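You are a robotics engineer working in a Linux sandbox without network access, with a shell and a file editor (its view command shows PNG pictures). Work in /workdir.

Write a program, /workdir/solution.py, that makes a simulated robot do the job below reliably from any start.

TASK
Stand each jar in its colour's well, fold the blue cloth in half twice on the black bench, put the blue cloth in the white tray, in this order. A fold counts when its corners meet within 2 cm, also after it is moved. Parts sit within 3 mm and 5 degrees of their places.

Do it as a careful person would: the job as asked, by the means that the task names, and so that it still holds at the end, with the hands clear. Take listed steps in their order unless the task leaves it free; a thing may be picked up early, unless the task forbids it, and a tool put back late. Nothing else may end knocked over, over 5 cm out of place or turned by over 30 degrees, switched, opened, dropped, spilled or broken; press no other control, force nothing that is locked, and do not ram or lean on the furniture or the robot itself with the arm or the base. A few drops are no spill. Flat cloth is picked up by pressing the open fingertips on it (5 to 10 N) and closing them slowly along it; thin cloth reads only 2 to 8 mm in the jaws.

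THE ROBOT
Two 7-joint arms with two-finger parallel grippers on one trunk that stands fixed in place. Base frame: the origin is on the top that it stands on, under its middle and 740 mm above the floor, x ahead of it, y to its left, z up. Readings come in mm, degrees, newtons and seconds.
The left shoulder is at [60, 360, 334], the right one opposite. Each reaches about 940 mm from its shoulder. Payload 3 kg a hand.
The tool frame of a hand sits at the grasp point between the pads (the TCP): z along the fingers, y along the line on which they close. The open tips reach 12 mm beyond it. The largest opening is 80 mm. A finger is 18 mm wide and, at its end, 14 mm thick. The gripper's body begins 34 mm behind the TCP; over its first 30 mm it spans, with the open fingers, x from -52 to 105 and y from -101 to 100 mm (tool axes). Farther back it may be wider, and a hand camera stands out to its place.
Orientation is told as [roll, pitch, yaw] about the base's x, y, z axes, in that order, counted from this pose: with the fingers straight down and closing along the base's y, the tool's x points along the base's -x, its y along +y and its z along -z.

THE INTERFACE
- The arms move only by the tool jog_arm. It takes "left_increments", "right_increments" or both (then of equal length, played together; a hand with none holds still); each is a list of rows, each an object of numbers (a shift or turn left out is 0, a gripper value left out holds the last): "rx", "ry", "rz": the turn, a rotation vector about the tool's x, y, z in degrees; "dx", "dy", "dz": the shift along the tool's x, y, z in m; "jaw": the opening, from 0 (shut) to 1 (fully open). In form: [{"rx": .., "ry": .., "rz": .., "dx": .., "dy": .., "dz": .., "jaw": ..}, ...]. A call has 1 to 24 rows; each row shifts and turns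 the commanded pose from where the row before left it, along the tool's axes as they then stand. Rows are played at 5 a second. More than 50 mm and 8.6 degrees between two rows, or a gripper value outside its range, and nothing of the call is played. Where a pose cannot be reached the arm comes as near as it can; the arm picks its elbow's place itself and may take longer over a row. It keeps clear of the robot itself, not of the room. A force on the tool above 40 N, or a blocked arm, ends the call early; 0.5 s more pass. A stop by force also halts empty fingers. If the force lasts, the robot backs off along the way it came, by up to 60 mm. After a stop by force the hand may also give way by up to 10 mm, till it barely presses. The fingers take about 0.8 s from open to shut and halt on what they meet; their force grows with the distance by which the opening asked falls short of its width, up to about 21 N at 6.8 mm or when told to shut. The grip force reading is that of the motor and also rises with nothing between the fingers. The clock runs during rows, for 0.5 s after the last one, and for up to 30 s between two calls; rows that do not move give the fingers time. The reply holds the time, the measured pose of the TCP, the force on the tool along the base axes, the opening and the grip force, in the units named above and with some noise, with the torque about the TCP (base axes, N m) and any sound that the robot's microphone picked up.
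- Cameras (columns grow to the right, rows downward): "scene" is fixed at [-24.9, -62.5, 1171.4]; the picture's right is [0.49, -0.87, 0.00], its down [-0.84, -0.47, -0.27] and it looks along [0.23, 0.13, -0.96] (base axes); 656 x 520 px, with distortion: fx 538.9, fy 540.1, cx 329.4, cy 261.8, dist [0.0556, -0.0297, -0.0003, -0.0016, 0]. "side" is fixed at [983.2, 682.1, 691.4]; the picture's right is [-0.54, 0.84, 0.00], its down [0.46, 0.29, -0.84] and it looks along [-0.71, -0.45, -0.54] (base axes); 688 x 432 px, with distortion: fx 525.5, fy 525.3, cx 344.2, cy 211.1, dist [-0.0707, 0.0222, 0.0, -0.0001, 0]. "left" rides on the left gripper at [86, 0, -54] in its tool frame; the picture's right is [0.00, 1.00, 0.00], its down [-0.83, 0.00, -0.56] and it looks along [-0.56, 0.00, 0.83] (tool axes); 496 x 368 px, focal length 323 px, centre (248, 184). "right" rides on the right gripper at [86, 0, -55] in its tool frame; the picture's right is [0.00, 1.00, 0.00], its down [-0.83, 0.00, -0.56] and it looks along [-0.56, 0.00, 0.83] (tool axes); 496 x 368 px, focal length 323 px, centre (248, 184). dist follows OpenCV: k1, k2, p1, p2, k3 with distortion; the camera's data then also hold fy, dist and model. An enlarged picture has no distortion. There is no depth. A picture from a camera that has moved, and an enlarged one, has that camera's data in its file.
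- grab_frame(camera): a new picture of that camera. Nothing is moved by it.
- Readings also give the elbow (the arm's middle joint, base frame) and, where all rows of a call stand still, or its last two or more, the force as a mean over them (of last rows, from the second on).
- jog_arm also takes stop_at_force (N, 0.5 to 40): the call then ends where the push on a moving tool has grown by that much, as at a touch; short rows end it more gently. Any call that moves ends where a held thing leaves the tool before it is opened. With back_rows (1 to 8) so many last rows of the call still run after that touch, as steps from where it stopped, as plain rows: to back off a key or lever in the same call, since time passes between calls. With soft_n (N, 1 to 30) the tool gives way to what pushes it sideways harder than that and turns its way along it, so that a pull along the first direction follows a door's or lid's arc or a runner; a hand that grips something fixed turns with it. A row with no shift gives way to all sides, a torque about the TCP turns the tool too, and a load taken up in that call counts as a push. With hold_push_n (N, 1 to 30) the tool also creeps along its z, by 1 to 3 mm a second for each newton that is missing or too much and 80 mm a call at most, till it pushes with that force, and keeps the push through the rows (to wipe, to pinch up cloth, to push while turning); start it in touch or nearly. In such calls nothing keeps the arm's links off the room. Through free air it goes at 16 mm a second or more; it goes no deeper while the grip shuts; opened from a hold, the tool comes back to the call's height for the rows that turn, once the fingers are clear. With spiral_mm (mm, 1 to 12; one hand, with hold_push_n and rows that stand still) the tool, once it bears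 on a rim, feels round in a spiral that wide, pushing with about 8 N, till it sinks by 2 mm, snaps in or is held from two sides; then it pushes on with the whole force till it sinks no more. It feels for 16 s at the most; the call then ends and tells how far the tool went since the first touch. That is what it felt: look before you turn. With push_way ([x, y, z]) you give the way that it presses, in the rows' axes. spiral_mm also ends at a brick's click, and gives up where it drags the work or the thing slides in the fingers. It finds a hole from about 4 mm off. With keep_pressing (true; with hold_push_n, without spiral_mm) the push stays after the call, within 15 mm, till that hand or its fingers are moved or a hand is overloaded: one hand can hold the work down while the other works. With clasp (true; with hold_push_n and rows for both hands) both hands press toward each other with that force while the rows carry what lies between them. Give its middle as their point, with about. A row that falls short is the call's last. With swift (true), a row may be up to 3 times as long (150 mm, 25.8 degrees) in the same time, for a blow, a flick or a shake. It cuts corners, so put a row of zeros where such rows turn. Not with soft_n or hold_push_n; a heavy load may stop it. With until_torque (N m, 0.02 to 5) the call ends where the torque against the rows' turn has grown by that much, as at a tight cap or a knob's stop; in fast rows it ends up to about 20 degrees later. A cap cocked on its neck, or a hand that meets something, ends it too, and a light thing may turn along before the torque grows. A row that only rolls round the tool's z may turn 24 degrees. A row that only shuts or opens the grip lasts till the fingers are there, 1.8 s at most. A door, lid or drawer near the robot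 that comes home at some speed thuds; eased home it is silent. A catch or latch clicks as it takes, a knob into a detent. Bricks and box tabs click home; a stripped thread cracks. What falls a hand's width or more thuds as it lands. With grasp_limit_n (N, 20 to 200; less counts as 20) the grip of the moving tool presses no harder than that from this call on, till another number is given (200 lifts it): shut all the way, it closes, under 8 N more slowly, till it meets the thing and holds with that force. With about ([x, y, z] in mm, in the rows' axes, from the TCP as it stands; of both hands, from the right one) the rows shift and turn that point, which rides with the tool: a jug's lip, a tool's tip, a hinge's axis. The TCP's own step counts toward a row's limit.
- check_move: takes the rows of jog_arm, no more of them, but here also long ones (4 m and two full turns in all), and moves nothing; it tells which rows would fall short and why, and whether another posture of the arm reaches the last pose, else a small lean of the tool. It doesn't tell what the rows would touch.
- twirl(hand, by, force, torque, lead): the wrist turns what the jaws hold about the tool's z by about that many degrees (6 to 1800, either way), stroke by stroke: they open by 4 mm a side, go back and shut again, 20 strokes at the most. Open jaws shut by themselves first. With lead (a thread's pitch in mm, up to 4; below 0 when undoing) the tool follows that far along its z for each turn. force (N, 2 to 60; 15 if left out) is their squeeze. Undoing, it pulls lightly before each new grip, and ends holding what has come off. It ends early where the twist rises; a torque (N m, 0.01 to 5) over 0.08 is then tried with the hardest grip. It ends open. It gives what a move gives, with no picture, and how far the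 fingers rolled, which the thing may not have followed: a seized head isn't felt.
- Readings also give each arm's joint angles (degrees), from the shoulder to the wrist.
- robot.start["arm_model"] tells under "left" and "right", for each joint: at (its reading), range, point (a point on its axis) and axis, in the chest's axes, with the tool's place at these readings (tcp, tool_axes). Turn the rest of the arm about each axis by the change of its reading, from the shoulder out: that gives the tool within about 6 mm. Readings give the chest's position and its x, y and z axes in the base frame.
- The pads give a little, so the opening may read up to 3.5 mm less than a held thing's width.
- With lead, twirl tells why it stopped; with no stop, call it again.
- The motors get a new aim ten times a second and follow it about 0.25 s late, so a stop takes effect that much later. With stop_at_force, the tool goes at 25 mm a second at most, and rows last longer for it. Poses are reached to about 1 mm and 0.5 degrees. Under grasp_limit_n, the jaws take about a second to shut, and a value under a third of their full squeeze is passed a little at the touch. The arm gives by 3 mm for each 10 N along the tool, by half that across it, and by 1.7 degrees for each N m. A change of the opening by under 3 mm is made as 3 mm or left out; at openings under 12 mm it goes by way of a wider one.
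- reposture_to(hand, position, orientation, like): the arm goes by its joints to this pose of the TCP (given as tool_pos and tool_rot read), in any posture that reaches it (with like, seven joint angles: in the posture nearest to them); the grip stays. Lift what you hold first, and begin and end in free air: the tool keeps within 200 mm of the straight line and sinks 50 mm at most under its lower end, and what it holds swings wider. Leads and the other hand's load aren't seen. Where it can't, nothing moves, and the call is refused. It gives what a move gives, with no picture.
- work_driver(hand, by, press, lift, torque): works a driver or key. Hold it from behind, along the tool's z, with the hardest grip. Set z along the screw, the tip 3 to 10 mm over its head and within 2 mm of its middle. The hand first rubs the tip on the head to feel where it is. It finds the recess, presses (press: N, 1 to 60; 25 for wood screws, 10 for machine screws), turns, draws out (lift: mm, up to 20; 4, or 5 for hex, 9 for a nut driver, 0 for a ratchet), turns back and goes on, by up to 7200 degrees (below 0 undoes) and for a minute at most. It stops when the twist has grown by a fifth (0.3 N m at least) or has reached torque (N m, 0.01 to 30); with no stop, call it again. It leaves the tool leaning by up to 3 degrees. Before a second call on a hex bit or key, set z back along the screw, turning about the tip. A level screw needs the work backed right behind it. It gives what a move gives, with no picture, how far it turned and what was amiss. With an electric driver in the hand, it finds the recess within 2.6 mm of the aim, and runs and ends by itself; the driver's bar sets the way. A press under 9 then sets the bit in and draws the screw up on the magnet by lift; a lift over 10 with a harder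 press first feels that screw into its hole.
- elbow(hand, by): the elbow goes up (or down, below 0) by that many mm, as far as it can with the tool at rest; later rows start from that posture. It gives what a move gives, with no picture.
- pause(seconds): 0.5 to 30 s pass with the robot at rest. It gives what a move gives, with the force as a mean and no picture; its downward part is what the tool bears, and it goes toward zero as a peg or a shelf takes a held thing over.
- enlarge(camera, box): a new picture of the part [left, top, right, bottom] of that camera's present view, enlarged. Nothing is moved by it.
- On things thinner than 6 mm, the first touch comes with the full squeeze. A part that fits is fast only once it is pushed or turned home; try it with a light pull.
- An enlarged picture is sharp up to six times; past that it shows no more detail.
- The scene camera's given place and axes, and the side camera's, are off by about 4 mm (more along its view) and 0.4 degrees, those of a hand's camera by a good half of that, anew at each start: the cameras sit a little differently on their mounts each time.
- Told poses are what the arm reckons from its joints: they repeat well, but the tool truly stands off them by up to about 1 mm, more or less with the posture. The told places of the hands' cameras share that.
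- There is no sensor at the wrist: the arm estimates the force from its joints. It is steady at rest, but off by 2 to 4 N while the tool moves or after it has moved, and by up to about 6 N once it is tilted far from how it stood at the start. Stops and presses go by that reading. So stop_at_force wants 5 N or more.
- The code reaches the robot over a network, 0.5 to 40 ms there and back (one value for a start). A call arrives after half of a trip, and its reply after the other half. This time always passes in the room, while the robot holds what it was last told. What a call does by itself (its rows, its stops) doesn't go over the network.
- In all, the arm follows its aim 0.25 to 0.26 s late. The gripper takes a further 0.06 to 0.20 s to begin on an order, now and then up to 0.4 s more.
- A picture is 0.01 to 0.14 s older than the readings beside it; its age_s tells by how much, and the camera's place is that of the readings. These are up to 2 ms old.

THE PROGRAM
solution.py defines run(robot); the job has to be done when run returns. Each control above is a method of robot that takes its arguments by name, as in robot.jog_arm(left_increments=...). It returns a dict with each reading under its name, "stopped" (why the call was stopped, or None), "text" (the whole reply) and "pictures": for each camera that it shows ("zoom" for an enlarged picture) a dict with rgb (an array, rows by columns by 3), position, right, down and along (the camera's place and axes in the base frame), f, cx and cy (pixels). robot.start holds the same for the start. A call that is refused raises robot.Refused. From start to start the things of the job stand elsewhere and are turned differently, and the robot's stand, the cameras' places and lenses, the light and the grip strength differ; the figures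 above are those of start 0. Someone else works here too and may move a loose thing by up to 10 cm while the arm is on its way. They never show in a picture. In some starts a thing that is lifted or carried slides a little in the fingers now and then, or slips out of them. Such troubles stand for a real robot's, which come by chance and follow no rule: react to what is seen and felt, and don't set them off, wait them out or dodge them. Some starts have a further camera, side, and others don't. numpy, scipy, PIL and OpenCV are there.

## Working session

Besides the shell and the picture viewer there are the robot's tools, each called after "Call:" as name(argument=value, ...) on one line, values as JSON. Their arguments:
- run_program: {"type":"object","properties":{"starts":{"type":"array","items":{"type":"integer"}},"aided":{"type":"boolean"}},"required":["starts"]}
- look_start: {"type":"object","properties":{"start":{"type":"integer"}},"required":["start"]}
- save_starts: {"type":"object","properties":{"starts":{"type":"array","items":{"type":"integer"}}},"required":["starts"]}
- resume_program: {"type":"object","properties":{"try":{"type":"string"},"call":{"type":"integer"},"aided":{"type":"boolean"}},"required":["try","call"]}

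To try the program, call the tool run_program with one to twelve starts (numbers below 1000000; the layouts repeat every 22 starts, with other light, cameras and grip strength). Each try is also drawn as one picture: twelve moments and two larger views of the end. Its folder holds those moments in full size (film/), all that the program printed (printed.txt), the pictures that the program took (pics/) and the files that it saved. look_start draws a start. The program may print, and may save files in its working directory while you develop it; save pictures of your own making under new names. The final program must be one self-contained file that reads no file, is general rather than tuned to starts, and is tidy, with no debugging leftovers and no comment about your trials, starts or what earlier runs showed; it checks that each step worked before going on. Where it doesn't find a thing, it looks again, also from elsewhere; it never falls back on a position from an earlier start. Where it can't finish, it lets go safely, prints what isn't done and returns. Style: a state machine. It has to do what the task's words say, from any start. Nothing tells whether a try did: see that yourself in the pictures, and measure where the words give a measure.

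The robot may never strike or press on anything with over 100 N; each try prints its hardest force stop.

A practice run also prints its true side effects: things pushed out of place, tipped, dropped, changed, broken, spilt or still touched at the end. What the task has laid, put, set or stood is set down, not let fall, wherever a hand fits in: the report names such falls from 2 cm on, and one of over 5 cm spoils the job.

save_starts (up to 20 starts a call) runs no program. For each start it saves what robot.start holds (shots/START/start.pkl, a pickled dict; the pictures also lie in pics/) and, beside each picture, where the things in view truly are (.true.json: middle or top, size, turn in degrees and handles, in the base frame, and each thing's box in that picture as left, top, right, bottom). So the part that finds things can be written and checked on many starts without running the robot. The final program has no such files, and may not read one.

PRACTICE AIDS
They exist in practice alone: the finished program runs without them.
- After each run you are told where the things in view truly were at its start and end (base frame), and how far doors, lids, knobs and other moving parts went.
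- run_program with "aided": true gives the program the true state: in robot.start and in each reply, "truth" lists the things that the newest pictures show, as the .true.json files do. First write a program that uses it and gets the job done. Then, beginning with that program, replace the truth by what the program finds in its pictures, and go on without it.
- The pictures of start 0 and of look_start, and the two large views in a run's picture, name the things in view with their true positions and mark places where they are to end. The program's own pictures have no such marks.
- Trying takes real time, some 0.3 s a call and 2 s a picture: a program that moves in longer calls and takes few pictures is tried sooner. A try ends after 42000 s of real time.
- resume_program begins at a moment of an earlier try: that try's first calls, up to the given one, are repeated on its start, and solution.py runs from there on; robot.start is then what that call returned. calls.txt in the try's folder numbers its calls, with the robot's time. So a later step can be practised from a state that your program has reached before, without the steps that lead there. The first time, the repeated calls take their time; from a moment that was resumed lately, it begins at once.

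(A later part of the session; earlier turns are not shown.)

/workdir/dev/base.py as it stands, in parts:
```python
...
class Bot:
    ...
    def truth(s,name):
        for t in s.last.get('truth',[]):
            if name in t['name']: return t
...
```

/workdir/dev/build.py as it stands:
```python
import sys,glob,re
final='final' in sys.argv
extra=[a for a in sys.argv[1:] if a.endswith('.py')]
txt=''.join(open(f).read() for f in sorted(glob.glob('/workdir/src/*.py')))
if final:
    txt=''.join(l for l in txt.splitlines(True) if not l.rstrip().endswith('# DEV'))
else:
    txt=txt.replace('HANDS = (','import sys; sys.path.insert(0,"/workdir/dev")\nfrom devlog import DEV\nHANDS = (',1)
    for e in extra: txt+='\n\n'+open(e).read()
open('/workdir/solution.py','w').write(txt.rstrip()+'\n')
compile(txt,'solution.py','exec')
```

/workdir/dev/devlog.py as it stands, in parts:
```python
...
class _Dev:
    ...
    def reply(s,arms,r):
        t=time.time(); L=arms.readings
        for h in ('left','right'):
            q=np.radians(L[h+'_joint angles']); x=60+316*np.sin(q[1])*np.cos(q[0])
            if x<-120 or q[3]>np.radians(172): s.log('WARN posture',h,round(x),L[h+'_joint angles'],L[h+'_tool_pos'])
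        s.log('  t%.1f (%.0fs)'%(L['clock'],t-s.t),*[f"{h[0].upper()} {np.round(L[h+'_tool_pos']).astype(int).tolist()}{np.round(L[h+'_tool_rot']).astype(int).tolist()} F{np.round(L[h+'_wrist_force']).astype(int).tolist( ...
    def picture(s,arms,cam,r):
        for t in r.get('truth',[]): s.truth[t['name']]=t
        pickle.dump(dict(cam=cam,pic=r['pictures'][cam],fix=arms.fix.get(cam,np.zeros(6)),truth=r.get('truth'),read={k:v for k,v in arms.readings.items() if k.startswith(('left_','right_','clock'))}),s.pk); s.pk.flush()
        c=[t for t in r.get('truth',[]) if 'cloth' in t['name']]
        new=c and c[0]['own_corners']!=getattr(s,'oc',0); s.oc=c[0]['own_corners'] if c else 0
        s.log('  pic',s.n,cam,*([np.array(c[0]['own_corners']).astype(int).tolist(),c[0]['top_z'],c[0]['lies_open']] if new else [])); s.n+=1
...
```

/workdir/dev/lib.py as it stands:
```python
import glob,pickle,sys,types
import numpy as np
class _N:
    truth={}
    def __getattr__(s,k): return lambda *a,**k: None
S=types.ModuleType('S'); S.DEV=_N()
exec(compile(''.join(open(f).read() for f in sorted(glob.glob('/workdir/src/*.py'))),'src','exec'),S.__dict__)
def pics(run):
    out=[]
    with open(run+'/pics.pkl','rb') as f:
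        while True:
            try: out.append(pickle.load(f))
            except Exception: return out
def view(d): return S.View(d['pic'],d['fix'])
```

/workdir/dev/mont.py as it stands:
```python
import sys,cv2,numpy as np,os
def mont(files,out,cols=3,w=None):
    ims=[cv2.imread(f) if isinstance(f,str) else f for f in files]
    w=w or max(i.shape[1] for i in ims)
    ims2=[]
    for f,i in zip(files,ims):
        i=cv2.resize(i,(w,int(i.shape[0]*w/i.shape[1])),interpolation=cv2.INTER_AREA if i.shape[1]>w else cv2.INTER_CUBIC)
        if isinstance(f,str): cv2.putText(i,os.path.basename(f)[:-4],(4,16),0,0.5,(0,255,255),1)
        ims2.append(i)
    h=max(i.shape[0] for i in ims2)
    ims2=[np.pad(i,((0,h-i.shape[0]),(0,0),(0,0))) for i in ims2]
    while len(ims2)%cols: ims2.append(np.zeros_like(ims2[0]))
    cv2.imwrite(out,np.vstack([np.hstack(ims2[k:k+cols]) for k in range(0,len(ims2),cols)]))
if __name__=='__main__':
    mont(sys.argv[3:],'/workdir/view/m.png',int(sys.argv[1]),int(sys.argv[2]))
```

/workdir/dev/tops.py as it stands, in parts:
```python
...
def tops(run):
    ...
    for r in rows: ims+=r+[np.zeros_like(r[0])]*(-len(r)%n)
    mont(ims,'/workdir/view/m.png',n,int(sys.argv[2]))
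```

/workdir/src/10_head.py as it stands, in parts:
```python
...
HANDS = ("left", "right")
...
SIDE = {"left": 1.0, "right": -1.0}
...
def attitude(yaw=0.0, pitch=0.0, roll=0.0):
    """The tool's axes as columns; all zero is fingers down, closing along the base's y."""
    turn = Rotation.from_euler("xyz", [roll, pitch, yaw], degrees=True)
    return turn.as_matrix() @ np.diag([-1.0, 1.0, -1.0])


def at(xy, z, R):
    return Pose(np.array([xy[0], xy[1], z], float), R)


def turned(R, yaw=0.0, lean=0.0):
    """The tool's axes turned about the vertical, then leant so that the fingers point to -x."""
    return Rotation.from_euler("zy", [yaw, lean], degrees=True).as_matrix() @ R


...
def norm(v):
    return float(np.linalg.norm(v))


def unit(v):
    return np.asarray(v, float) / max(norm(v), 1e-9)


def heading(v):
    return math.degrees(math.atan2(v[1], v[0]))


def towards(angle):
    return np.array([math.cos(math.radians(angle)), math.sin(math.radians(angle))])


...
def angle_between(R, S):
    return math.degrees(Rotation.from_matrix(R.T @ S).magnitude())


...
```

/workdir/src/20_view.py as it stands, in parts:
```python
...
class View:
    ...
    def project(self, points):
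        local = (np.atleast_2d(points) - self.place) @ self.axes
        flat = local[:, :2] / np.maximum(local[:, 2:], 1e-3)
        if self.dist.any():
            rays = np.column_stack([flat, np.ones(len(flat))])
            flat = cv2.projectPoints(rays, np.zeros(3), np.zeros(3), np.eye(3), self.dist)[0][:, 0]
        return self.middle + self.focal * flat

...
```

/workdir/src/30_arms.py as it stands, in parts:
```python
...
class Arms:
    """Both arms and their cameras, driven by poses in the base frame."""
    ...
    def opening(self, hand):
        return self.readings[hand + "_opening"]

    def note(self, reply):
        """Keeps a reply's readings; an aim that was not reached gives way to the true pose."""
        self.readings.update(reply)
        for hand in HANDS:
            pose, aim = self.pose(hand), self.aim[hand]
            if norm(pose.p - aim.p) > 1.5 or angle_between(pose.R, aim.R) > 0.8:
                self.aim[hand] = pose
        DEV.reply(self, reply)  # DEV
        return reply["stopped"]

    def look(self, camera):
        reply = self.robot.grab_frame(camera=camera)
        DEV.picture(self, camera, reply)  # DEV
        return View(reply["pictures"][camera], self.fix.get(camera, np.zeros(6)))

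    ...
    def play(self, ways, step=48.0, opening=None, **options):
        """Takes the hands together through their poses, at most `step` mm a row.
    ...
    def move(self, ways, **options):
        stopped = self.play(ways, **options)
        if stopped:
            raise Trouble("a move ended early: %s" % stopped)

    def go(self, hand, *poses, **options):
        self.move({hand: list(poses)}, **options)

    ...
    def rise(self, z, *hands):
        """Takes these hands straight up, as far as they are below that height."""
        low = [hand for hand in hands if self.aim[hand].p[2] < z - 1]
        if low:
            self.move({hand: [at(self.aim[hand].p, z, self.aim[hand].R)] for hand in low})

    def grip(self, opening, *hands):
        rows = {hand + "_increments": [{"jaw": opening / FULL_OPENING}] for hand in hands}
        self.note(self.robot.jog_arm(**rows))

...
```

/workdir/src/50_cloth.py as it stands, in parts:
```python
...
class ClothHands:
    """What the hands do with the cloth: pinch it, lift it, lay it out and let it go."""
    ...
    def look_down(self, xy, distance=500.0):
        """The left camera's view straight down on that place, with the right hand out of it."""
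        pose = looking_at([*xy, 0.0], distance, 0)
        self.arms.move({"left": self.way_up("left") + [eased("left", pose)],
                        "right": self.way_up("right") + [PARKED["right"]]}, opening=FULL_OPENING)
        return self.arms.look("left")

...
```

```bash
cd /workdir; cat > dev/v.sh <<'EOF'
#!/bin/bash
# v.sh RUNDIR COLS W [first] [last]
cd /workdir; python3 - "$@" <<'PY'
import sys; sys.path.insert(0,'dev')
import cv2
from lib import *; from mont import mont
a=sys.argv[1:]
P=list(enumerate(pics(glob.glob('runs/'+a[0]+'*')[0])))
if len(a)>3: P=[P[int(k)] for k in a[3].split(',')] if ',' in a[3] else P[int(a[3]):int(a[4]) if len(a)>4 else None]
ims=[]
for k,p in P:
    i=p['pic']['rgb'][...,::-1].copy(); cv2.putText(i,f"{k} {p['cam']}",(4,20),0,0.7,(0,255,255),2); ims.append(i)
mont(ims,'view/m.png',int(a[1]),int(a[2]))
PY
EOF
cat > dev/l.sh <<'EOF'
#!/bin/bash
grep -v '^  pic [0-9]* [a-z]*$' /workdir/runs/$1*/log.txt | sed 's/ q\[[^]]*\]//g; s/array(//g; s/np.float64(//g; s/\.0\b//g; s/, /,/g; s/stopped in row/STOP/; s/the force on the tool//' | cut -c1-${2:-150}
EOF
chmod +x dev/*.sh; dev/l.sh 012; dev/v.sh 012 4 380
```

```text
  pic 0 left [[264,-161,13],[255,88,1],[350,237,1],[501,-20,1]] 26 0.65
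Corner(index=0,xy=[350.,237.]),inward=[-0.5,-0.9]),angle=90) Corner(index=0,xy=[501.,-20.]),inward=[-1. , 0.3]),angle=90)
  t188.7 (24s) L [338,213,26][0,0,-120] F[0,1,1] o47.6 R [474,-15,22][0,0,165] F[-2,0,0] o48 
  t199.7 (96s) L [338,212,15][0,0,-120] F[1,-1,7] o4.6 R [474,-14,14][0,0,165] F[-1,0,7] o0 
pinched {'left': ([336.,214.]),-30,4.6),'right': ([475.,-13.]),255,0)}
  pic 1 left [[263,-165,9],[255,88,1],[340,244,4],[505,-16,1]] 26 0.62
WARN posture left -124 [4,-35.6,7.4,150.2,3.4,86.3,-142.9] [329.1,300.7,327.7]
  t202.7 (35s) L [329,301,328][-14,-16,-149] F[0,0,1] o2.4 R [331,39,327][0,0,134] F[-1,0,-1] o0 
WARN posture left -124 [3.7,-35.8,6.4,149.9,3,86.5,-143.8] [330.6,306.8,330.8]
  t203.7 (7s) L [331,307,331][-13,-16,-149] F[0,-1,1] o2.4 R [331,34,330][0,0,134] F[-1,1,-1] o0 
stretched 262 262 273 None
  pic 3 left [[227,220,1],[253,309,115],[371,317,288],[301,317,48]] 331 0.14
  pic 4 right [[228,220,1],[252,310,115],[371,317,288],[300,316,48]] 331 0.14
  pic 5 side [[228,220,1],[252,311,114],[371,317,288],[299,315,48]] 331 0.14
  pic 6 side [[227,220,1],[251,311,114],[371,316,289],[298,315,47]] 331 0.14
WARN posture left -129 [6.3,-36.9,5.3,156.9,6.9,110.4,-144.4] [200.2,307.3,315.5]
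  t205.3 (19s) L [200,307,316][-33,-41,-140] F[0,1,-1] o2.4 R [200,33,316][23,-20,130] F[-2,-1,0] o0 
WARN posture left -129 [6.3,-36.9,5.3,156.9,6.9,110.4,-144.4] [200.6,307.4,315.5]
  t206.5 (9s) L [201,307,316][-33,-41,-140] F[0,0,-1] o2.4 R [200,33,315][23,-20,130] F[-2,-1,0] o0 
  t210.2 (40s) L [490,306,18][-14,-16,-149] F[-1,1,2] o2.4 R [490,35,18][0,0,134] F[-2,1,-1] o0 
  t211.3 (11s) L [492,306,22][-13,-16,-150] F[-1,3,10] o39.3 R [490,35,18][0,0,134] F[-2,1,-1] o40 
  t212.2 (6s) L [489,306,100][-14,-16,-149] F[0,2,0] o40.5 R [490,34,105][0,0,134] F[0,0,0] o40 
  t216.7 (11s) L [402,170,408][0,34,0] F[0,0,0] o79.9 R [492,-600,399][0,0,0] F[0,1,-1] o79.9 
  pic 7 left [[118,271,1],[259,323,25],[542,312,1],[274,339,1]] 42 0.37
```

View /workdir/view/m.png

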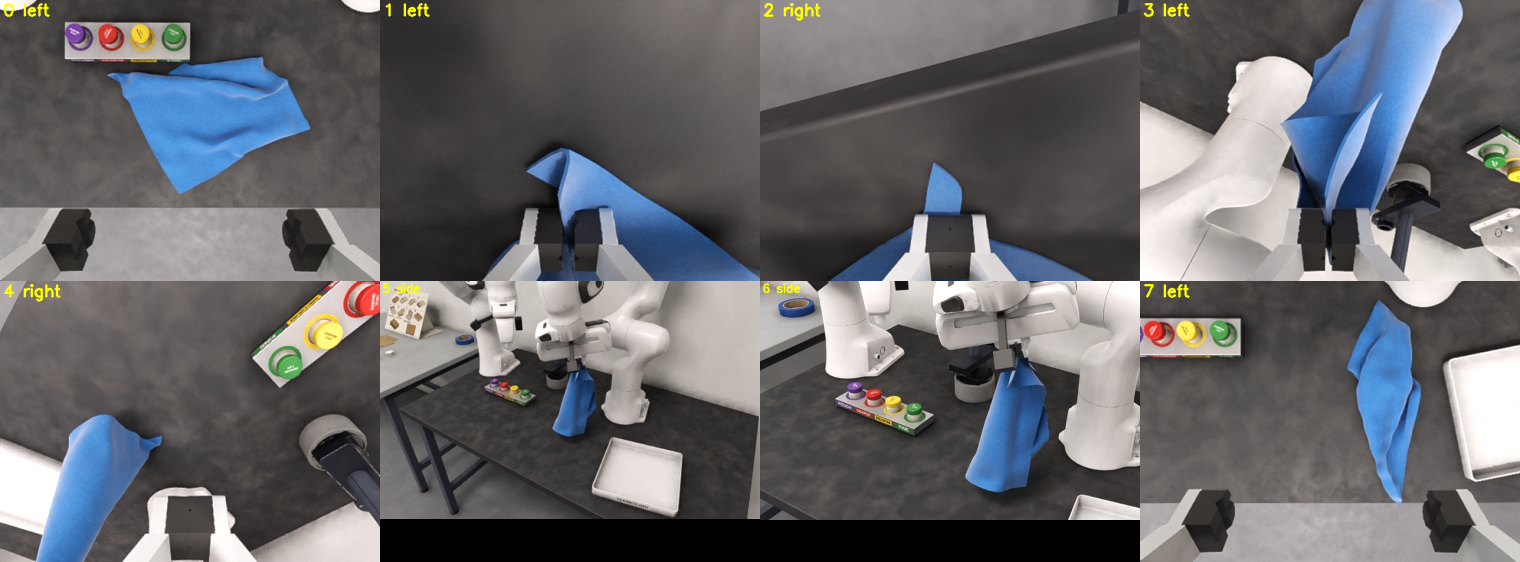

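```bash
cd /workdir; python3 - <<'EOF'
import sys; sys.path.insert(0,'dev')
from lib import *; from mont import mont
import cv2
P=pics('runs/012_start0')
ims=[P[k]['pic']['rgb'][170:368,130:370,::-1].copy() for k in (1,2)]
Q=pics('runs/011_start0')
ims+=[Q[7]['pic']['rgb'][50:300,120:420,::-1].copy()]
ims=[np.uint8(255*(i/255.)**0.6) for i in ims]
mont(ims,'view/m.png',3,520)
EOF
```

```text
(no output)
```

View /workdir/view/m.png

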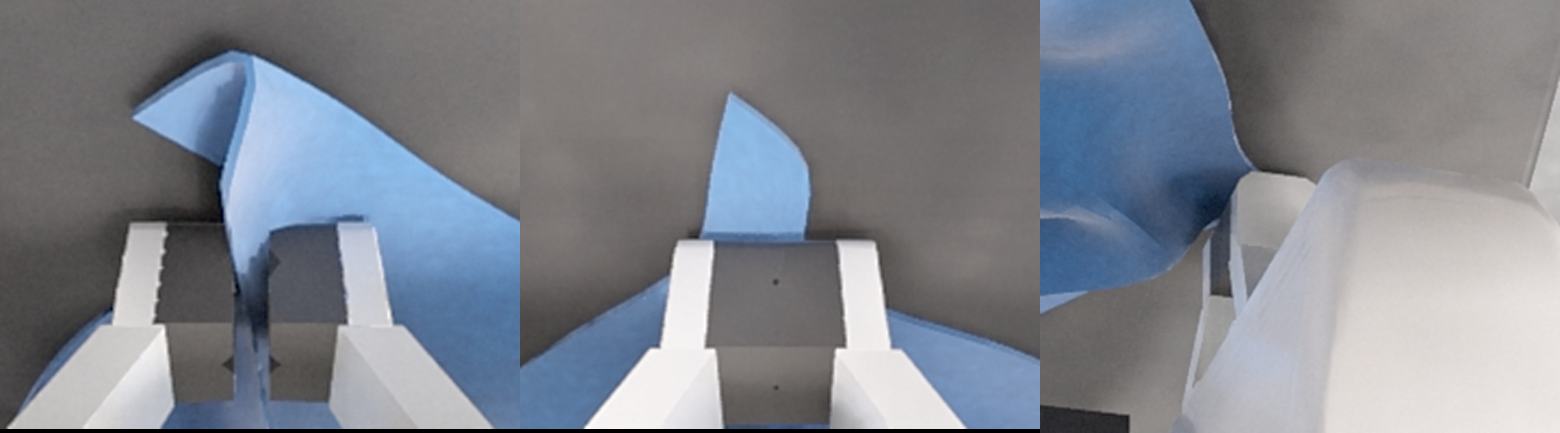

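```bash
cd /workdir; python3 - <<'EOF'
import re
p='src/30_arms.py'; s=open(p).read()
s=s.replace('''        """Keeps a reply's readings; an aim that was not reached gives way to the true pose."""
        self.readings.update(reply)
        for hand in HANDS:
            pose, aim = self.pose(hand), self.aim[hand]
            if norm(pose.p - aim.p) > 1.5 or angle_between(pose.R, aim.R) > 0.8:
''','''        """Keeps a reply's readings; an aim that was not reached gives way to the true pose,
        unless the hand is just held back by what it presses on."""
        self.readings.update(reply)
        for hand in HANDS:
            pose, aim = self.pose(hand), self.aim[hand]
            give = 0.0 if reply["stopped"] else 0.4 * max(self.push(hand) - 1.5, 0.0)
            if norm(pose.p - aim.p) > 1.5 + give or angle_between(pose.R, aim.R) > 0.8 + give / 3:
''')
s=s.replace('''    def note(self, reply):''','''    def push(self, hand):
        return self.readings[hand + "_wrist_force"][2]

    def note(self, reply):''')
open(p,'w').write(s)
EOF
cat > dev/x4.py <<'EOF'
def OC(): return np.array(DEV.truth['blue cloth']['own_corners'])[:,:2]
def test(A,name,xy,across,w,z=12,step=8,pitch=0):
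    hand='right'; yaw=(across+90-0)%180; R=attitude(yaw,pitch)
    A.go(hand,at(A.aim[hand].p,max(40,A.aim[hand].p[2]),A.aim[hand].R),at(xy,40,R),at(xy,20,R),at(xy,16,R),at(xy,z,R),opening=w)
    F=A.push(hand)
    rows=[{'dz':0.000001,'jaw':float(o)/80} for o in np.arange(w-step,11,-step)]+[{'jaw':0.}]
    A.note(A.robot.jog_arm(right_increments=rows))
    o=A.opening(hand); A.look('right')
    A.go(hand,at(xy,40,R)); o2=A.opening(hand)
    A.go(hand,at(xy,18,R)); A.grip(w+10,hand); A.go(hand,at(xy,60,R)); A.look('right')
    DEV.log('RESULT',name,'F',F,'open',o,o2)
def run(robot):
    A=Arms(robot); A.look('left')
    oc=OC(); u=unit(oc[0]-oc[3]); v=np.array([u[1],-u[0]])
    if v@(oc[2]-oc[3])<0: v=-v
    for w,m,step in ((36,8,8),(26,8,8),(36,-2,8),(44,8,16),(30,4,30)):
        d=OC()[3]
        test(A,f'w{w} m{m} s{step}',d+(m+w/2)*u+14*v,heading(u),w,step=step)
EOF
python3 dev/build.py dev/x4.py
```

```text
(no output)
```

Call:
resume_program(try="009_start0", call=127, aided=true)

```text
start 0: the program ran to its end; ended at 236 s after 41 calls; force stops 0; side effects: none; picture: runs/013_start0/film.png
truly, at the start (base frame, mm): rough paste jar middle [458.0, -19.0, 22.0], turned 77.0 degrees; coarse paste jar middle [306.0, 77.0, 22.0], turned -15.0 degrees; medium paste jar middle [220.0, -320.0, 22.0], turned -169.0 degrees; fine paste jar middle [330.0, -69.0, 22.0], turned 76.0 degrees; blue cloth middle [294.0, 280.0, 19.0], its own corners [[286.0, 163.0, 1.0], [239.0, 288.0, 1.0], [284.0, 389.0, 1.0], [322.0, 305.0, 61.0]], 26% lying open; black bench top [150.0, 200.0, 0.0], turned 90.0 degrees; tray top [339.0, 538.0, 4.0], turned 101.0 degrees; white tray middle [339.0, 538.0, 15.0], turned 101.0 degrees; paste holder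 middle [200.0, -120.0, 12.0], turned 90.0 degrees
truly, at the end (base frame, mm): rough paste jar middle [195.0, -210.0, 28.0], turned 62.0 degrees; coarse paste jar middle [196.0, -150.0, 28.0], turned -30.0 degrees; medium paste jar middle [196.0, -90.0, 28.0], turned -154.0 degrees; fine paste jar middle [196.0, -30.0, 28.0], turned 64.0 degrees; blue cloth middle [367.0, 44.0, 4.0], its own corners [[308.0, -170.0, 1.0], [255.0, 88.0, 1.0], [381.0, 245.0, 1.0], [555.0, 1.0, -29.0]], 82% lying open; black bench top [150.0, 200.0, 0.0], turned 90.0 degrees; tray top [339.0, 538.0, 4.0], turned 101.0 degrees; paste holder middle [200.0, -120.0, 12.0], turned 90.0 degrees
```

```bash
cd /workdir; dev/l.sh 013 | sed 's/L \[.*\] R /R /' | grep -v 'F\[.*o[0-9.]* $' ; dev/v.sh 013 5 300 1
```

```text
  pic 0 left [[264,-161,13],[255,88,1],[350,237,1],[501,-20,1]] 26 0.65
  pic 1 right [[263,-164,11],[255,88,1],[353,240,1],[496,-21,1]] 24 0.66
  pic 2 right [[264,-163,12],[255,88,1],[360,239,1],[516,-22,1]] 24 0.7
RESULT w36 m8 s8 F 17.5 open 3.2 2.7
  pic 3 right [[263,-166,7],[255,88,1],[360,239,1],[516,-27,1]] 24 0.71
  pic 4 right [[263,-165,8],[255,88,1],[360,240,1],[523,-22,1]] 24 0.71
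RESULT w26 m8 s8 F 6.2 open 0 0
  pic 5 right [[279,-168,6],[255,88,1],[371,242,1],[509,-27,8]] 21 0.73
  pic 6 right [[277,-166,8],[255,88,1],[381,239,1],[536,-29,-1]] 21 0.76
RESULT w36 m-2 s8 F 6.2 open 2.8 2.8
  pic 7 right [[288,-167,4],[255,88,1],[381,241,1],[524,-36,1]] 25 0.76
  pic 8 right [[288,-166,1],[255,88,1],[382,243,1],[553,-9,0]] 24 0.79
RESULT w44 m8 s16 F 7.9 open 3.2 3.1
  pic 9 right [[308,-170,1],[255,88,1],[381,244,1],[560,2,-17]] 20 0.82
  pic 10 right [[308,-170,1],[255,88,1],[381,245,1],[555,1,-29]] 20 0.82
RESULT w30 m4 s30 F 7.4 open 0 0
```

View /workdir/view/m.png

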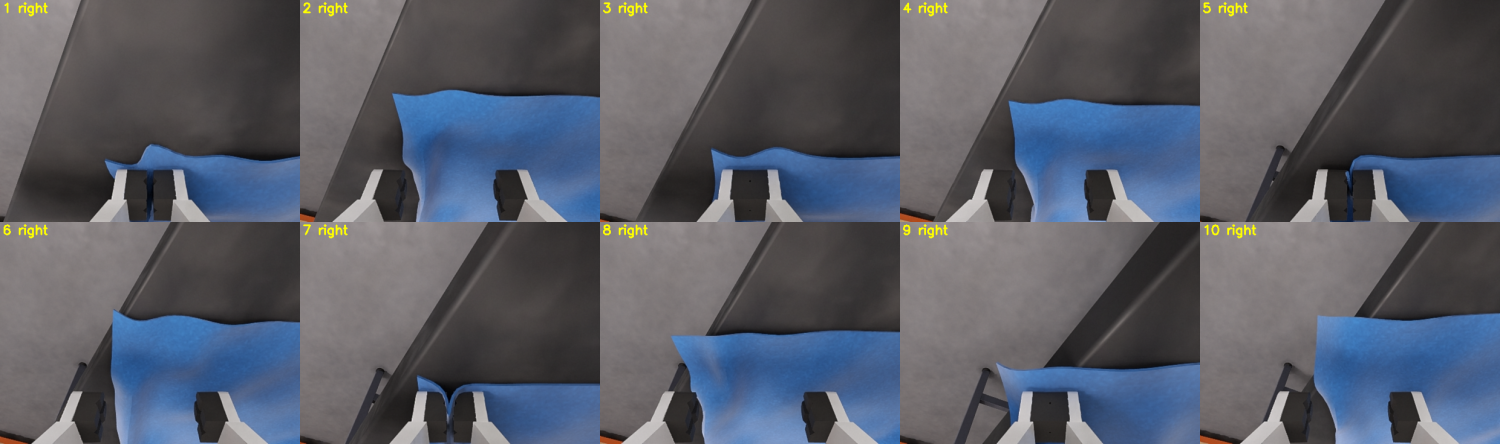

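```bash
cd /workdir; cat dev/tops.py; for d in runs/008_* runs/009_*; do echo $d; grep '^shape' $d/log.txt | sed -n 2,3p | sed 's/array(//g; s/np.float64(//g; s/\.0\b//g; s/, /,/g' | cut -c1-170; done
```

```text
from lib import *
from mont import mont
import cv2,re
def rect(v,x0=120,x1=600,y0=-330,y1=400,s=1.0,z=2):
    X,Y=np.meshgrid(np.arange(x0,x1,s),np.arange(y0,y1,s),indexing='ij')
    px=v.project(np.column_stack([X.ravel(),Y.ravel(),np.full(X.size,z)])).astype(np.float32).reshape(*X.shape,2)
    return cv2.remap(cv2.cvtColor(v.rgb,cv2.COLOR_RGB2BGR),px[...,0],px[...,1],cv2.INTER_CUBIC)
def tops(run):
    log=open(run+'/log.txt').read().split('\n'); P=pics(run); out=[]
    on=False
    for l in log:
        m=re.match(r'  pic (\d+)',l)
        if m: k=int(m[1])
        if l.startswith('shape'):
            d=P[k]; im=rect(view(d)); im=cv2.convertScaleAbs(im,alpha=1.25)
            c=[t for t in d['truth'] or [] if 'cloth' in t['name']]
            if c:
                for i,p in enumerate(c[0]['own_corners']): cv2.circle(im,(int(p[1]+330),int(p[0]-120)),6,[(0,0,255),(0,255,255),(0,255,0),(255,0,255)][i],-1)
            cv2.putText(im,run.split('start')[-1]+':%d'%k,(5,470),0,1.2,(0,255,255),2); out.append(im)
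        if l.startswith('pinched') and out:
            for x,y,a,o in re.findall(r'array\(\[ *([-\d.]+), *([-\d.]+)\]\), (-?\d+), ([\d.]+)',l):
                p=np.array([float(y)+330,float(x)-120]); d=S.towards(float(a))[::-1]*26
                cv2.line(out[-1],tuple((p-d).astype(int)),tuple((p+d).astype(int)),(255,255,255),3); cv2.putText(out[-1],o,tuple((p+[10,-25]).astype(int)),0,0.9,(255,255,255),2)
    return out
if __name__=='__main__':
    rows=[tops(r) for a in sys.argv[3:] for r in sorted(glob.glob('/workdir/runs/'+a))]
    n=int(sys.argv[1]); ims=[]
    for r in rows: ims+=r+[np.zeros_like(r[0])]*(-len(r)%n)
    mont(ims,'/workdir/view/m.png',n,int(sys.argv[2]))
runs/008_start0
runs/008_start13
runs/008_start18
runs/008_start3
runs/008_start4
runs/009_start0
shape 39 [399. -80.] [382. 144.] [([334,-89],124,72,42),([394,-273],84,42,24),([433,108],93,96,102)]
shape 41 [385.  69.] [146. 402.] [([387,-137],64,78,36),([400,279],48,48,192)]
runs/009_start1
shape 40 [409. -95.] [172. 355.] [([423,-271],85,24,24),([483,-32],104,222,60),([300,62],96,36,66)]
shape 39 [419.  86.] [394. 144.] [([343,-102],76,30,24),([389,287],76,30,78)]
runs/009_start10
shape 33 [ 412. -116.] [336. 129.] [([387,-286],72,24,24),([512,-31],97,288,48),([471,41],105,60,60),([417,52],102,60,36)]
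shape 29 [428. -85.] [268. 131.] [([365,-203],94,108,78),([439,-204],119,78,174),([509,-37],112,120,42),([478,40],105,60,60),([424,55],99,60,72)]
runs/009_start5
shape 38 [420. -92.] [377. 132.] [([365,-246],99,48,54),([402,-280],68,60,180),([423,99],94,126,60)]
shape 54 [424.  51.] [437. 183.] [([398,-166],86,126,144),([401,277],74,60,60)]
runs/009_start6
shape 39 [ 403. -119.] [319. 164.] [([315,-133],105,24,30),([384,-281],100,66,30),([383,56],60,60,54)]
shape 43 [411. -76.] [171. 354.] [([384,-260],85,42,24),([398,105],93,90,132),([334,-115],112,132,36)]
runs/009_start7
shape 33 [419. -92.] [151. 340.] [([394,-271],85,54,36),([490,-65],91,48,96),([332,63],91,138,42)]
shape 48 [404.  70.] [165. 401.] [([357,-42],119,36,84),([437,-115],108,48,54),([487,-113],105,54,126),([403,282],50,312,198)]
```

```bash
cd /workdir/dev; python3 - <<'EOF'
from tops import *
ims=[]
for r in sorted(glob.glob('/workdir/runs/009_*')):
    ims+=tops(r)[:3]
mont(ims,'/workdir/view/m.png',3,500)
EOF
```

```text
(no output)
```

View /workdir/view/m.png

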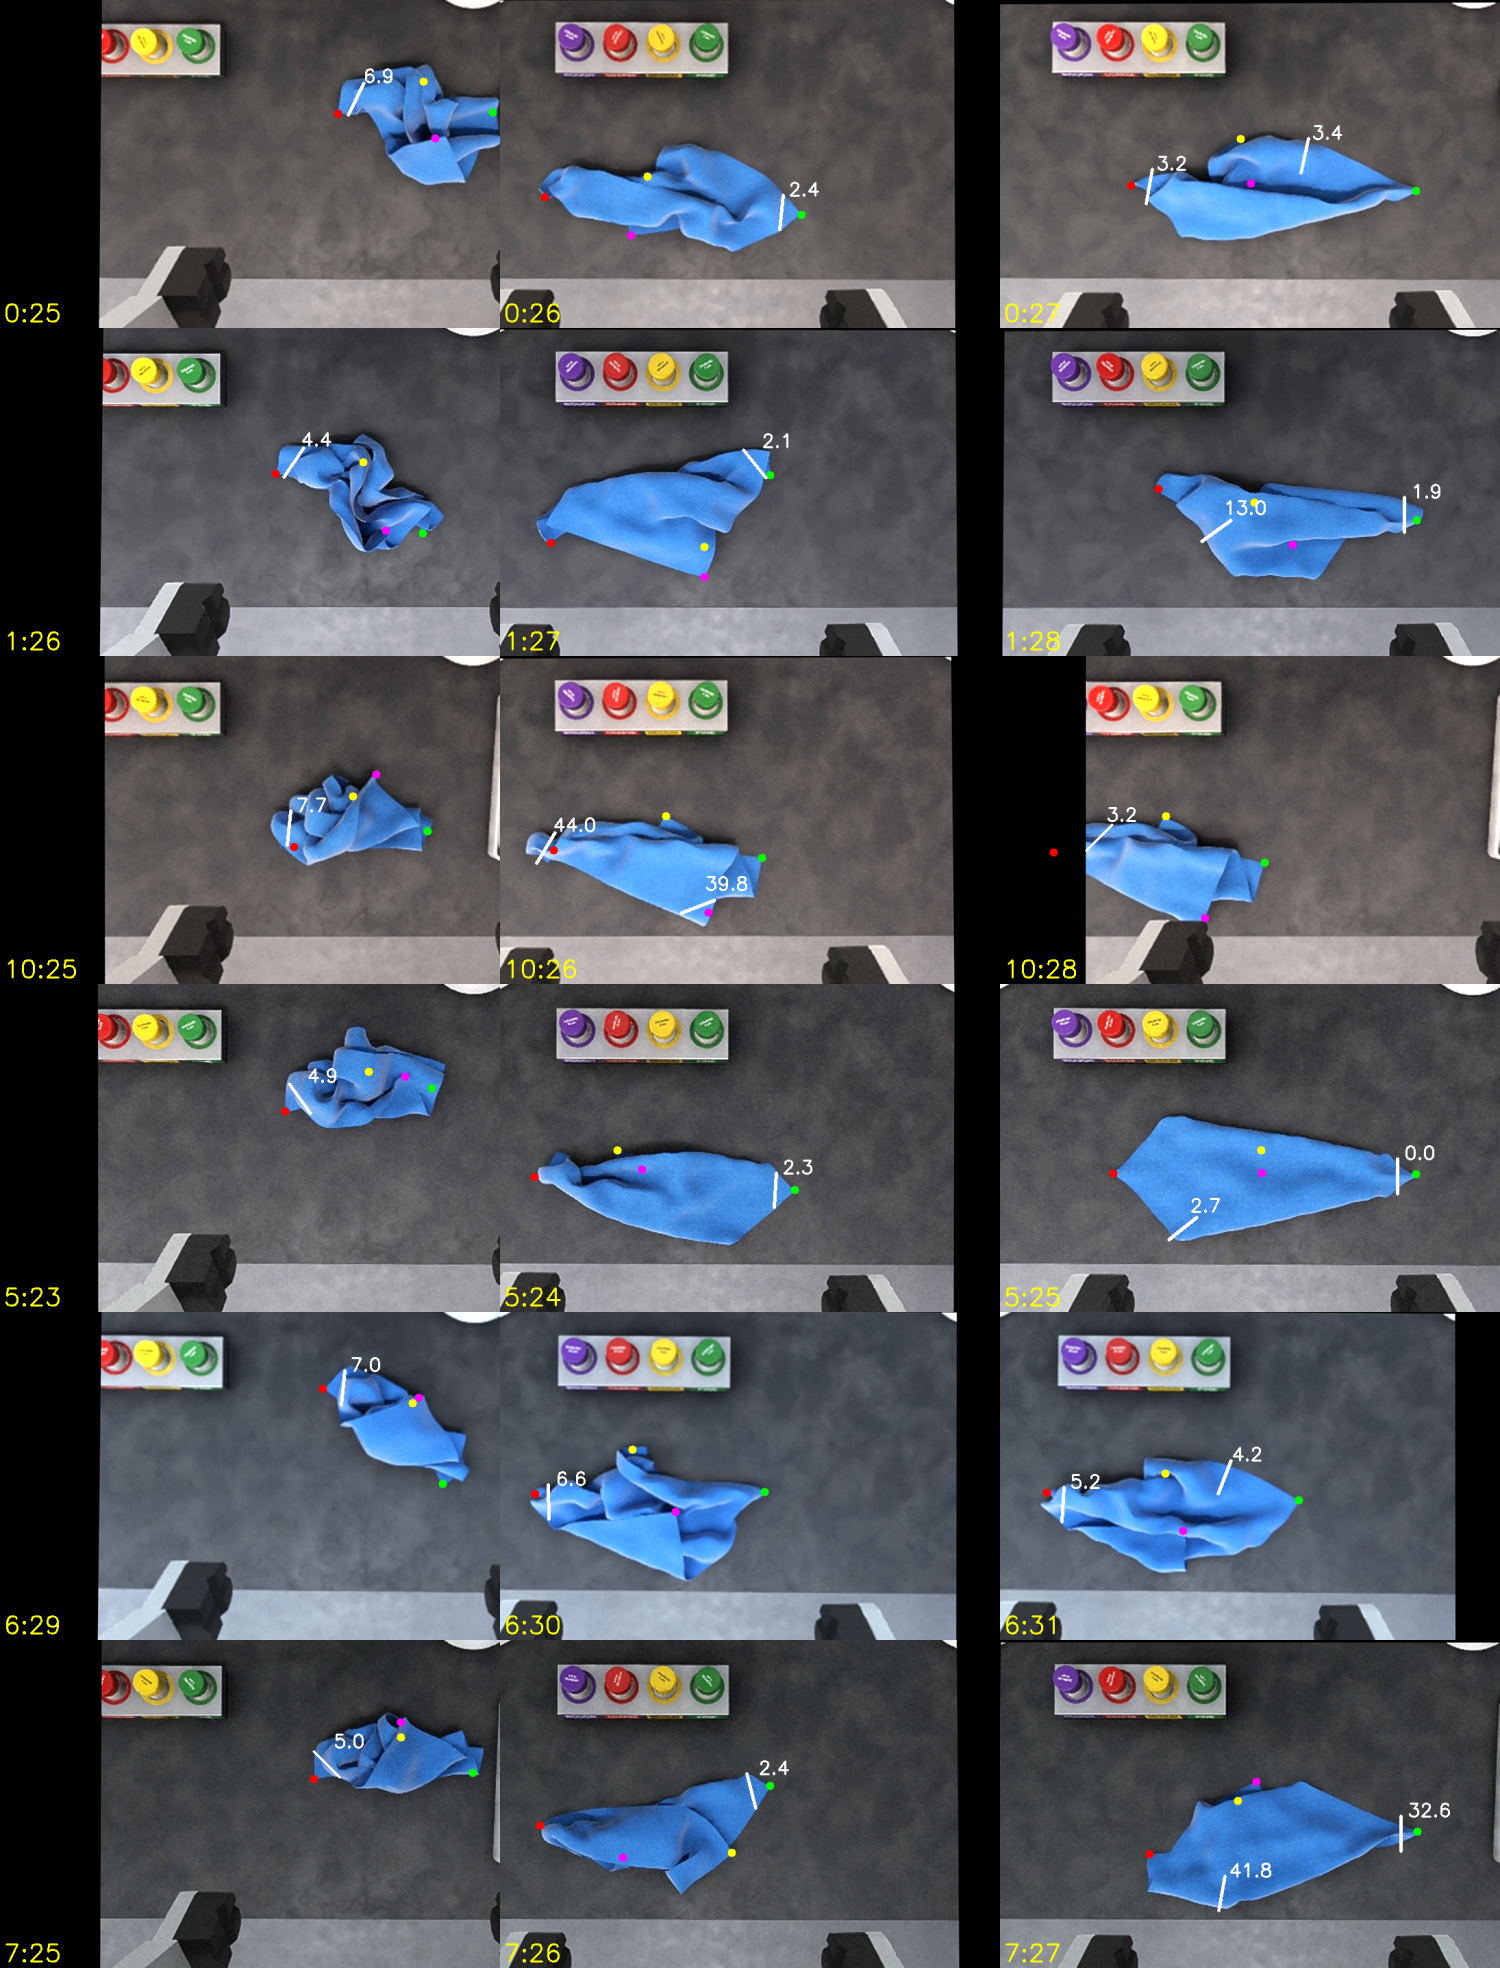

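```bash
cd /workdir; ls runs; cat dev/x2.py | head -80; for d in runs/00[3-7]_*; do echo $d $(ls $d/pics | wc -l); done
```

```text
003_start0
004_start12
005_start12
005_start13
005_start15
005_start2
006_start0
006_start13
006_start18
006_start2
006_start20
006_start21
006_start4
006_start9
007_start0
007_start1
007_start13
007_start18
007_start2
007_start20
007_start21
007_start3
007_start4
007_start5
007_start6
007_start9
008_start0
008_start13
008_start18
008_start3
008_start4
009_start0
009_start1
009_start10
009_start5
009_start6
009_start7
010_start0
011_start0
012_start0
013_start0
import os
START=int(os.getcwd().split('start')[-1])
def DOWNVIEW(x,y,z=400,yaw=0): return looking_at([x,y,0],z+80,yaw)
def top(A,x=350,y=100):
    A.rise(110,*HANDS)
    A.move({'left':[DOWNVIEW(x,y)],'right':[PARKED['right']]},opening=80)
    v=A.look('left'); o=find_cloth(v); return v,o
def pinch(A,places,w=50,push=7):
    # places {hand:(xy,R)}
    A.move({h:[at(xy,110,R),at(xy,35,R)] for h,(xy,R) in places.items()},opening=w)
    for h,(xy,R) in places.items(): A.feel(h,at(xy,TIP,R),6,step=4)
    rows=[{'jaw':o/80} for o in np.arange(w,11,-6.0)]+[{'jaw':0}]*4
    A.note(A.robot.jog_arm(**{h+'_increments':rows for h in places},hold_push_n=push))
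    DEV.log('pinched',[A.opening(h) for h in places])
def yaw_for(hand,close,pref):
    # yaw with closing direction `close` (deg), nearest to pref
    return pref+(close-90-pref+90)%180-90
def lay(A,hand,start,way,length,R):
    A.go(hand,at(A.aim[hand].p,120,A.aim[hand].R),at(start,length+40,R),step=40)
    A.wait(0.6)
    end=start+way*(length+40)
    A.go(hand,at(end,20,R),at(end+way*30,16,R),step=35)
    A.grip(50,hand); A.rise(90,hand)
def run(robot):
    A=Arms(robot); J=JarSteps(A)
    ok=work(robot,J,J.survey,60); DEV.log('JARS',ok)
    v,o=top(A,330,200)
    # 1: heap end toward -y
    m=o.mean(0); u=np.linalg.svd(o-m,full_matrices=False)[2][0]; u*=-np.sign(u[1])
    e=o[np.argmax(o@u)]; g=e-unit(e-m)*25
    R=attitude(yaw_for('left',heading(u)+90,-45))
    pinch(A,{'left':(g,R)},w=70)
    lay(A,'left',np.array([390,200.]),np.array([0,-1.]),400,R)
    for k in range(2):
        v,o=top(A,380,50)
        rel=np.array([390,-270.]) if k==0 else np.array([390,280.])
        e=o[np.argmax(np.linalg.norm(o-rel,axis=1))]
        near=o[np.linalg.norm(o-e,axis=1)<45]; u=unit(near.mean(0)-e)
        var=(START+k)%3
        DEV.log('tip',e,u,'len',norm(e-rel),'var',var)
        hand='left' if k==0 else 'right'
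        if hand=='right': A.go('left',PARKED['left'])
        pref=-45 if hand=='left' else 45
        if var==0: g=e+u*28; R=attitude(yaw_for(hand,heading(u)+90,pref)); w=44
        elif var==1: g=e+u*35; R=attitude(yaw_for(hand,heading(u),pref)); w=44
        else: g=e+u*18; R=attitude(yaw_for(hand,heading(u),pref)); w=60
        pinch(A,{hand:(g,R)},w=w); A.look(hand)
        if k==0: lay(A,hand,np.array([390,-190.]),np.array([0,1.]),400,R)
        else: lay(A,hand,np.array([390,200.]),np.array([0,-1.]),400,R)
    v,o=top(A,380,-30)
runs/003_start0 20
runs/004_start12 32
runs/005_start12 32
runs/005_start13 32
runs/005_start15 32
runs/005_start2 32
runs/006_start0 28
runs/006_start13 28
runs/006_start18 28
runs/006_start2 28
runs/006_start20 28
runs/006_start21 28
runs/006_start4 28
runs/006_start9 28
runs/007_start0 76
runs/007_start1 78
runs/007_start13 74
runs/007_start18 62
runs/007_start2 14
runs/007_start20 76
runs/007_start21 78
runs/007_start3 76
runs/007_start4 74
runs/007_start5 74
runs/007_start6 78
runs/007_start9 74
```

```bash
cd /workdir; cat dev/x1.py | head -70; ls runs/005_start12/pics | grep png | tr '\n' ' '; python3 dev/mont.py 6 260 $(ls runs/005_start12/pics/*.png | tail -12) $(ls runs/005_start13/pics/*.png | tail -12)
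```

```text
PARK = {"left": at((470, 450), 520, attitude(0)), "right": at((470, -450), 520, attitude(0))}
def run(robot):
    A=Arms(robot)
    A.move({"left":[at((440,200),360,attitude(-20,34))],"right":[at((440,-110),360,attitude(0,34))]})
    v=A.look('right')
    wells={c:find_ring(v,c) for c in JAR_COLOURS}; jars={c:find_lid(v,c) for c in JAR_COLOURS}
    DEV.log(wells,jars)
    W=[w for w in wells.values() if w is not None]
    mid=np.append(np.mean(W,0),24)
    A.go('right',PARK['right'])
    P=[]
    for yaw,pitch,d in ((-30,34,260),(-80,30,200),(-130,15,200)):
        p=looking_at(mid,d,yaw,pitch)
        if A.can_reach({'left':[p]}):
            A.go('left',p); P.append(A.look('left').picture)
    A.fix['left']=calibrated(P); DEV.log('fix',A.fix)
    wells={c:np.mean([w for w in [find_ring(View(p,A.fix['left']),c) for p in P] if w is not None],0) for c in JAR_COLOURS}
    DEV.log(wells)
    names=dict(purple='rough',red='coarse',yellow='medium',green='fine')
    for k,c in enumerate(JAR_COLOURS):
        xy=jars[c] if jars[c] is not None else np.array(DEV.truth[names[c]+' paste jar']['centre'][:2])
        for yaw in (-90,-60,-120,-30,-150,0):
            R=attitude(yaw); Rw=attitude(-120)
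            if A.can_reach({'left':[at(A.aim['left'].p,130,A.aim['left'].R),at(xy,130,R),at(xy,38,R),at(xy,100,R),at(wells[c],100,Rw),at(wells[c],40,Rw)]}): break
        else:
            DEV.log('NO WAY',c); continue
        A.go('left',at(A.aim['left'].p,130,A.aim['left'].R),at(xy,130,R),at(xy,80,R),opening=60)
        xy=find_lid(A.look('left'),c); DEV.log(c,xy)
        if xy is None: continue
        A.go('left',at(xy,60,R)); A.feel('left',at(xy,38,R),8)
        v=A.look('left'); DEV.log('between',find_lid(v,c))
        A.grip(0,'left'); A.look('left')
        A.go('left',at(xy,100,R)); A.look('left')
        w=wells[c]+[[0,0],[1.5,0],[0,2.5],[3.5,0]][k]
        A.go('left',at(w,100,Rw),at(w,75,Rw)); v=A.look('left'); DEV.log('ring',find_ring(v,c))
        A.go('left',at(w,66,Rw)); A.feel('left',at(w,34,Rw),7); A.look('left')
        if A.pose('left').p[2]>52:
            A.note(robot.jog_arm(left_increments=[{}]*3,hold_push_n=8,spiral_mm=6)); DEV.log(A.readings['text'][-400:]); A.look('left')
        A.grip(46,'left')
        A.go('left',at(A.pose('left').p,130,Rw)); A.look('left')
        DEV.log({k:(t['centre'],t['tilt']) for k,t in DEV.truth.items() if 'jar' in k})
000_left.png 000_right.png 000_scene.png 000_side.png 002_left.png 010_right.png 014_right.png 016_right.png 019_right.png 021_right.png 024_right.png 025_side.png 030_left.png 032_left.png 034_left.png 037_left.png 
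```

View /workdir/view/m.png

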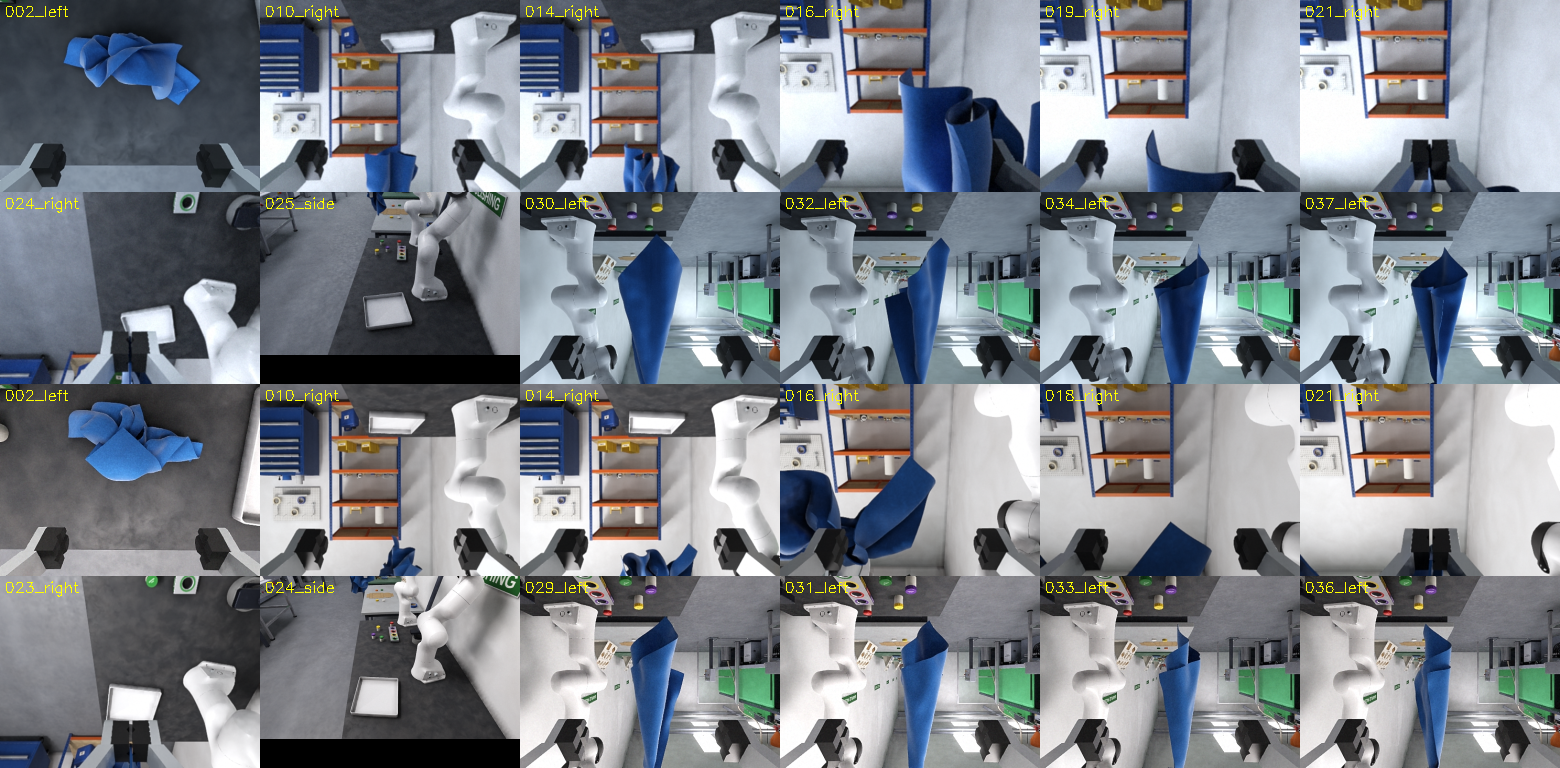

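```bash
cd /workdir; cat > dev/x5.py <<'EOF'
def zoom(A,p,cam='side',half=110):
    if not hasattr(A,'lv'): A.lv={}
    if cam not in A.lv or cam in HANDS: A.lv[cam]=A.look(cam)
    u=A.lv[cam].project(p)[0]
    r=A.robot.enlarge(camera=cam,box=[int(u[0]-half),int(u[1]-half*.75),int(u[0]+half),int(u[1]+half*.75)])
    r['pictures'][cam]=r['pictures']['zoom']; DEV.picture(A,cam,r)
def OC(): return np.array(DEV.truth['blue cloth']['own_corners'])[:,:2]
def pinch(A,places,w=40,z=12):
    A.move({h:[at(A.aim[h].p,max(105,A.aim[h].p[2]),A.aim[h].R),at(xy,105,R),at(xy,24,R)] for h,(xy,R) in places.items()},opening=w)
    A.move({h:[at(xy,z,R)] for h,(xy,R) in places.items()},step=4)
    rows=[{'dz':0.000001,'jaw':float(o)/80} for o in np.arange(w-8,11,-8)]+[{'jaw':0.}]
    A.note(A.robot.jog_arm(**{h+'_increments':rows for h in places}))
    DEV.log('pinched',[A.opening(h) for h in places])
RP={'left':attitude(-90),'right':attitude(90)}
def pair(x,y,z,span,lean=0): return {h:at((x,y+SIDE[h]*span/2),z,turned(RP[h],0,lean)) for h in HANDS}
def way(*ps): return {h:[p[h] for p in ps] for h in HANDS}
def run(robot):
    A=Arms(robot); A.look('left'); H=ClothHands(A)
    oc=OC()
    pl={'left':(oc[2]+23*towards(-158)+13*towards(-70),attitude(-68)),'right':(oc[3]+23*towards(-149)+13*towards(122),attitude(121))}
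    pinch(A,pl)
    A.move(way({h:at(xy,120,R) for h,(xy,R) in pl.items()},pair(480,80,300,268)),step=40)
    DEV.log(A.play(way(pair(480,80,300,290)),step=3,stop_at_force=5))
    span=norm(A.pose('left').p-A.pose('right').p); DEV.log('span',span); span=min(span,276)
    zoom(A,[480,80,150],'side',150)
    A.move(way(pair(590,80,300,span),pair(590,80,120,span)),step=40)
    zoom(A,[520,80,50],'side',150)
    A.move(way(pair(450,80,120,span,-20)),step=25); zoom(A,[480,80,50],'side',150)
    A.move(way(pair(325,80,120,span,-20)),step=25); zoom(A,[430,80,50],'side',150)
    A.look('left'); A.look('right')
    oc=OC(); x=(oc[0,0]+oc[1,0])/2; y=(oc[0,1]+oc[1,1])/2
    A.move(way(pair(x-130,y,110,span),pair(x-75,y,75,span)),step=20);  zoom(A,[430,80,50],'side',150)
    A.move(way(pair(x-43,y,22,span)),step=20); zoom(A,[430,80,50],'side',150)
    A.grip(40,*HANDS); A.rise(105,*HANDS)
    H.look_down((420,80),400)
EOF
python3 dev/build.py dev/x5.py
```

```text
(no output)
```

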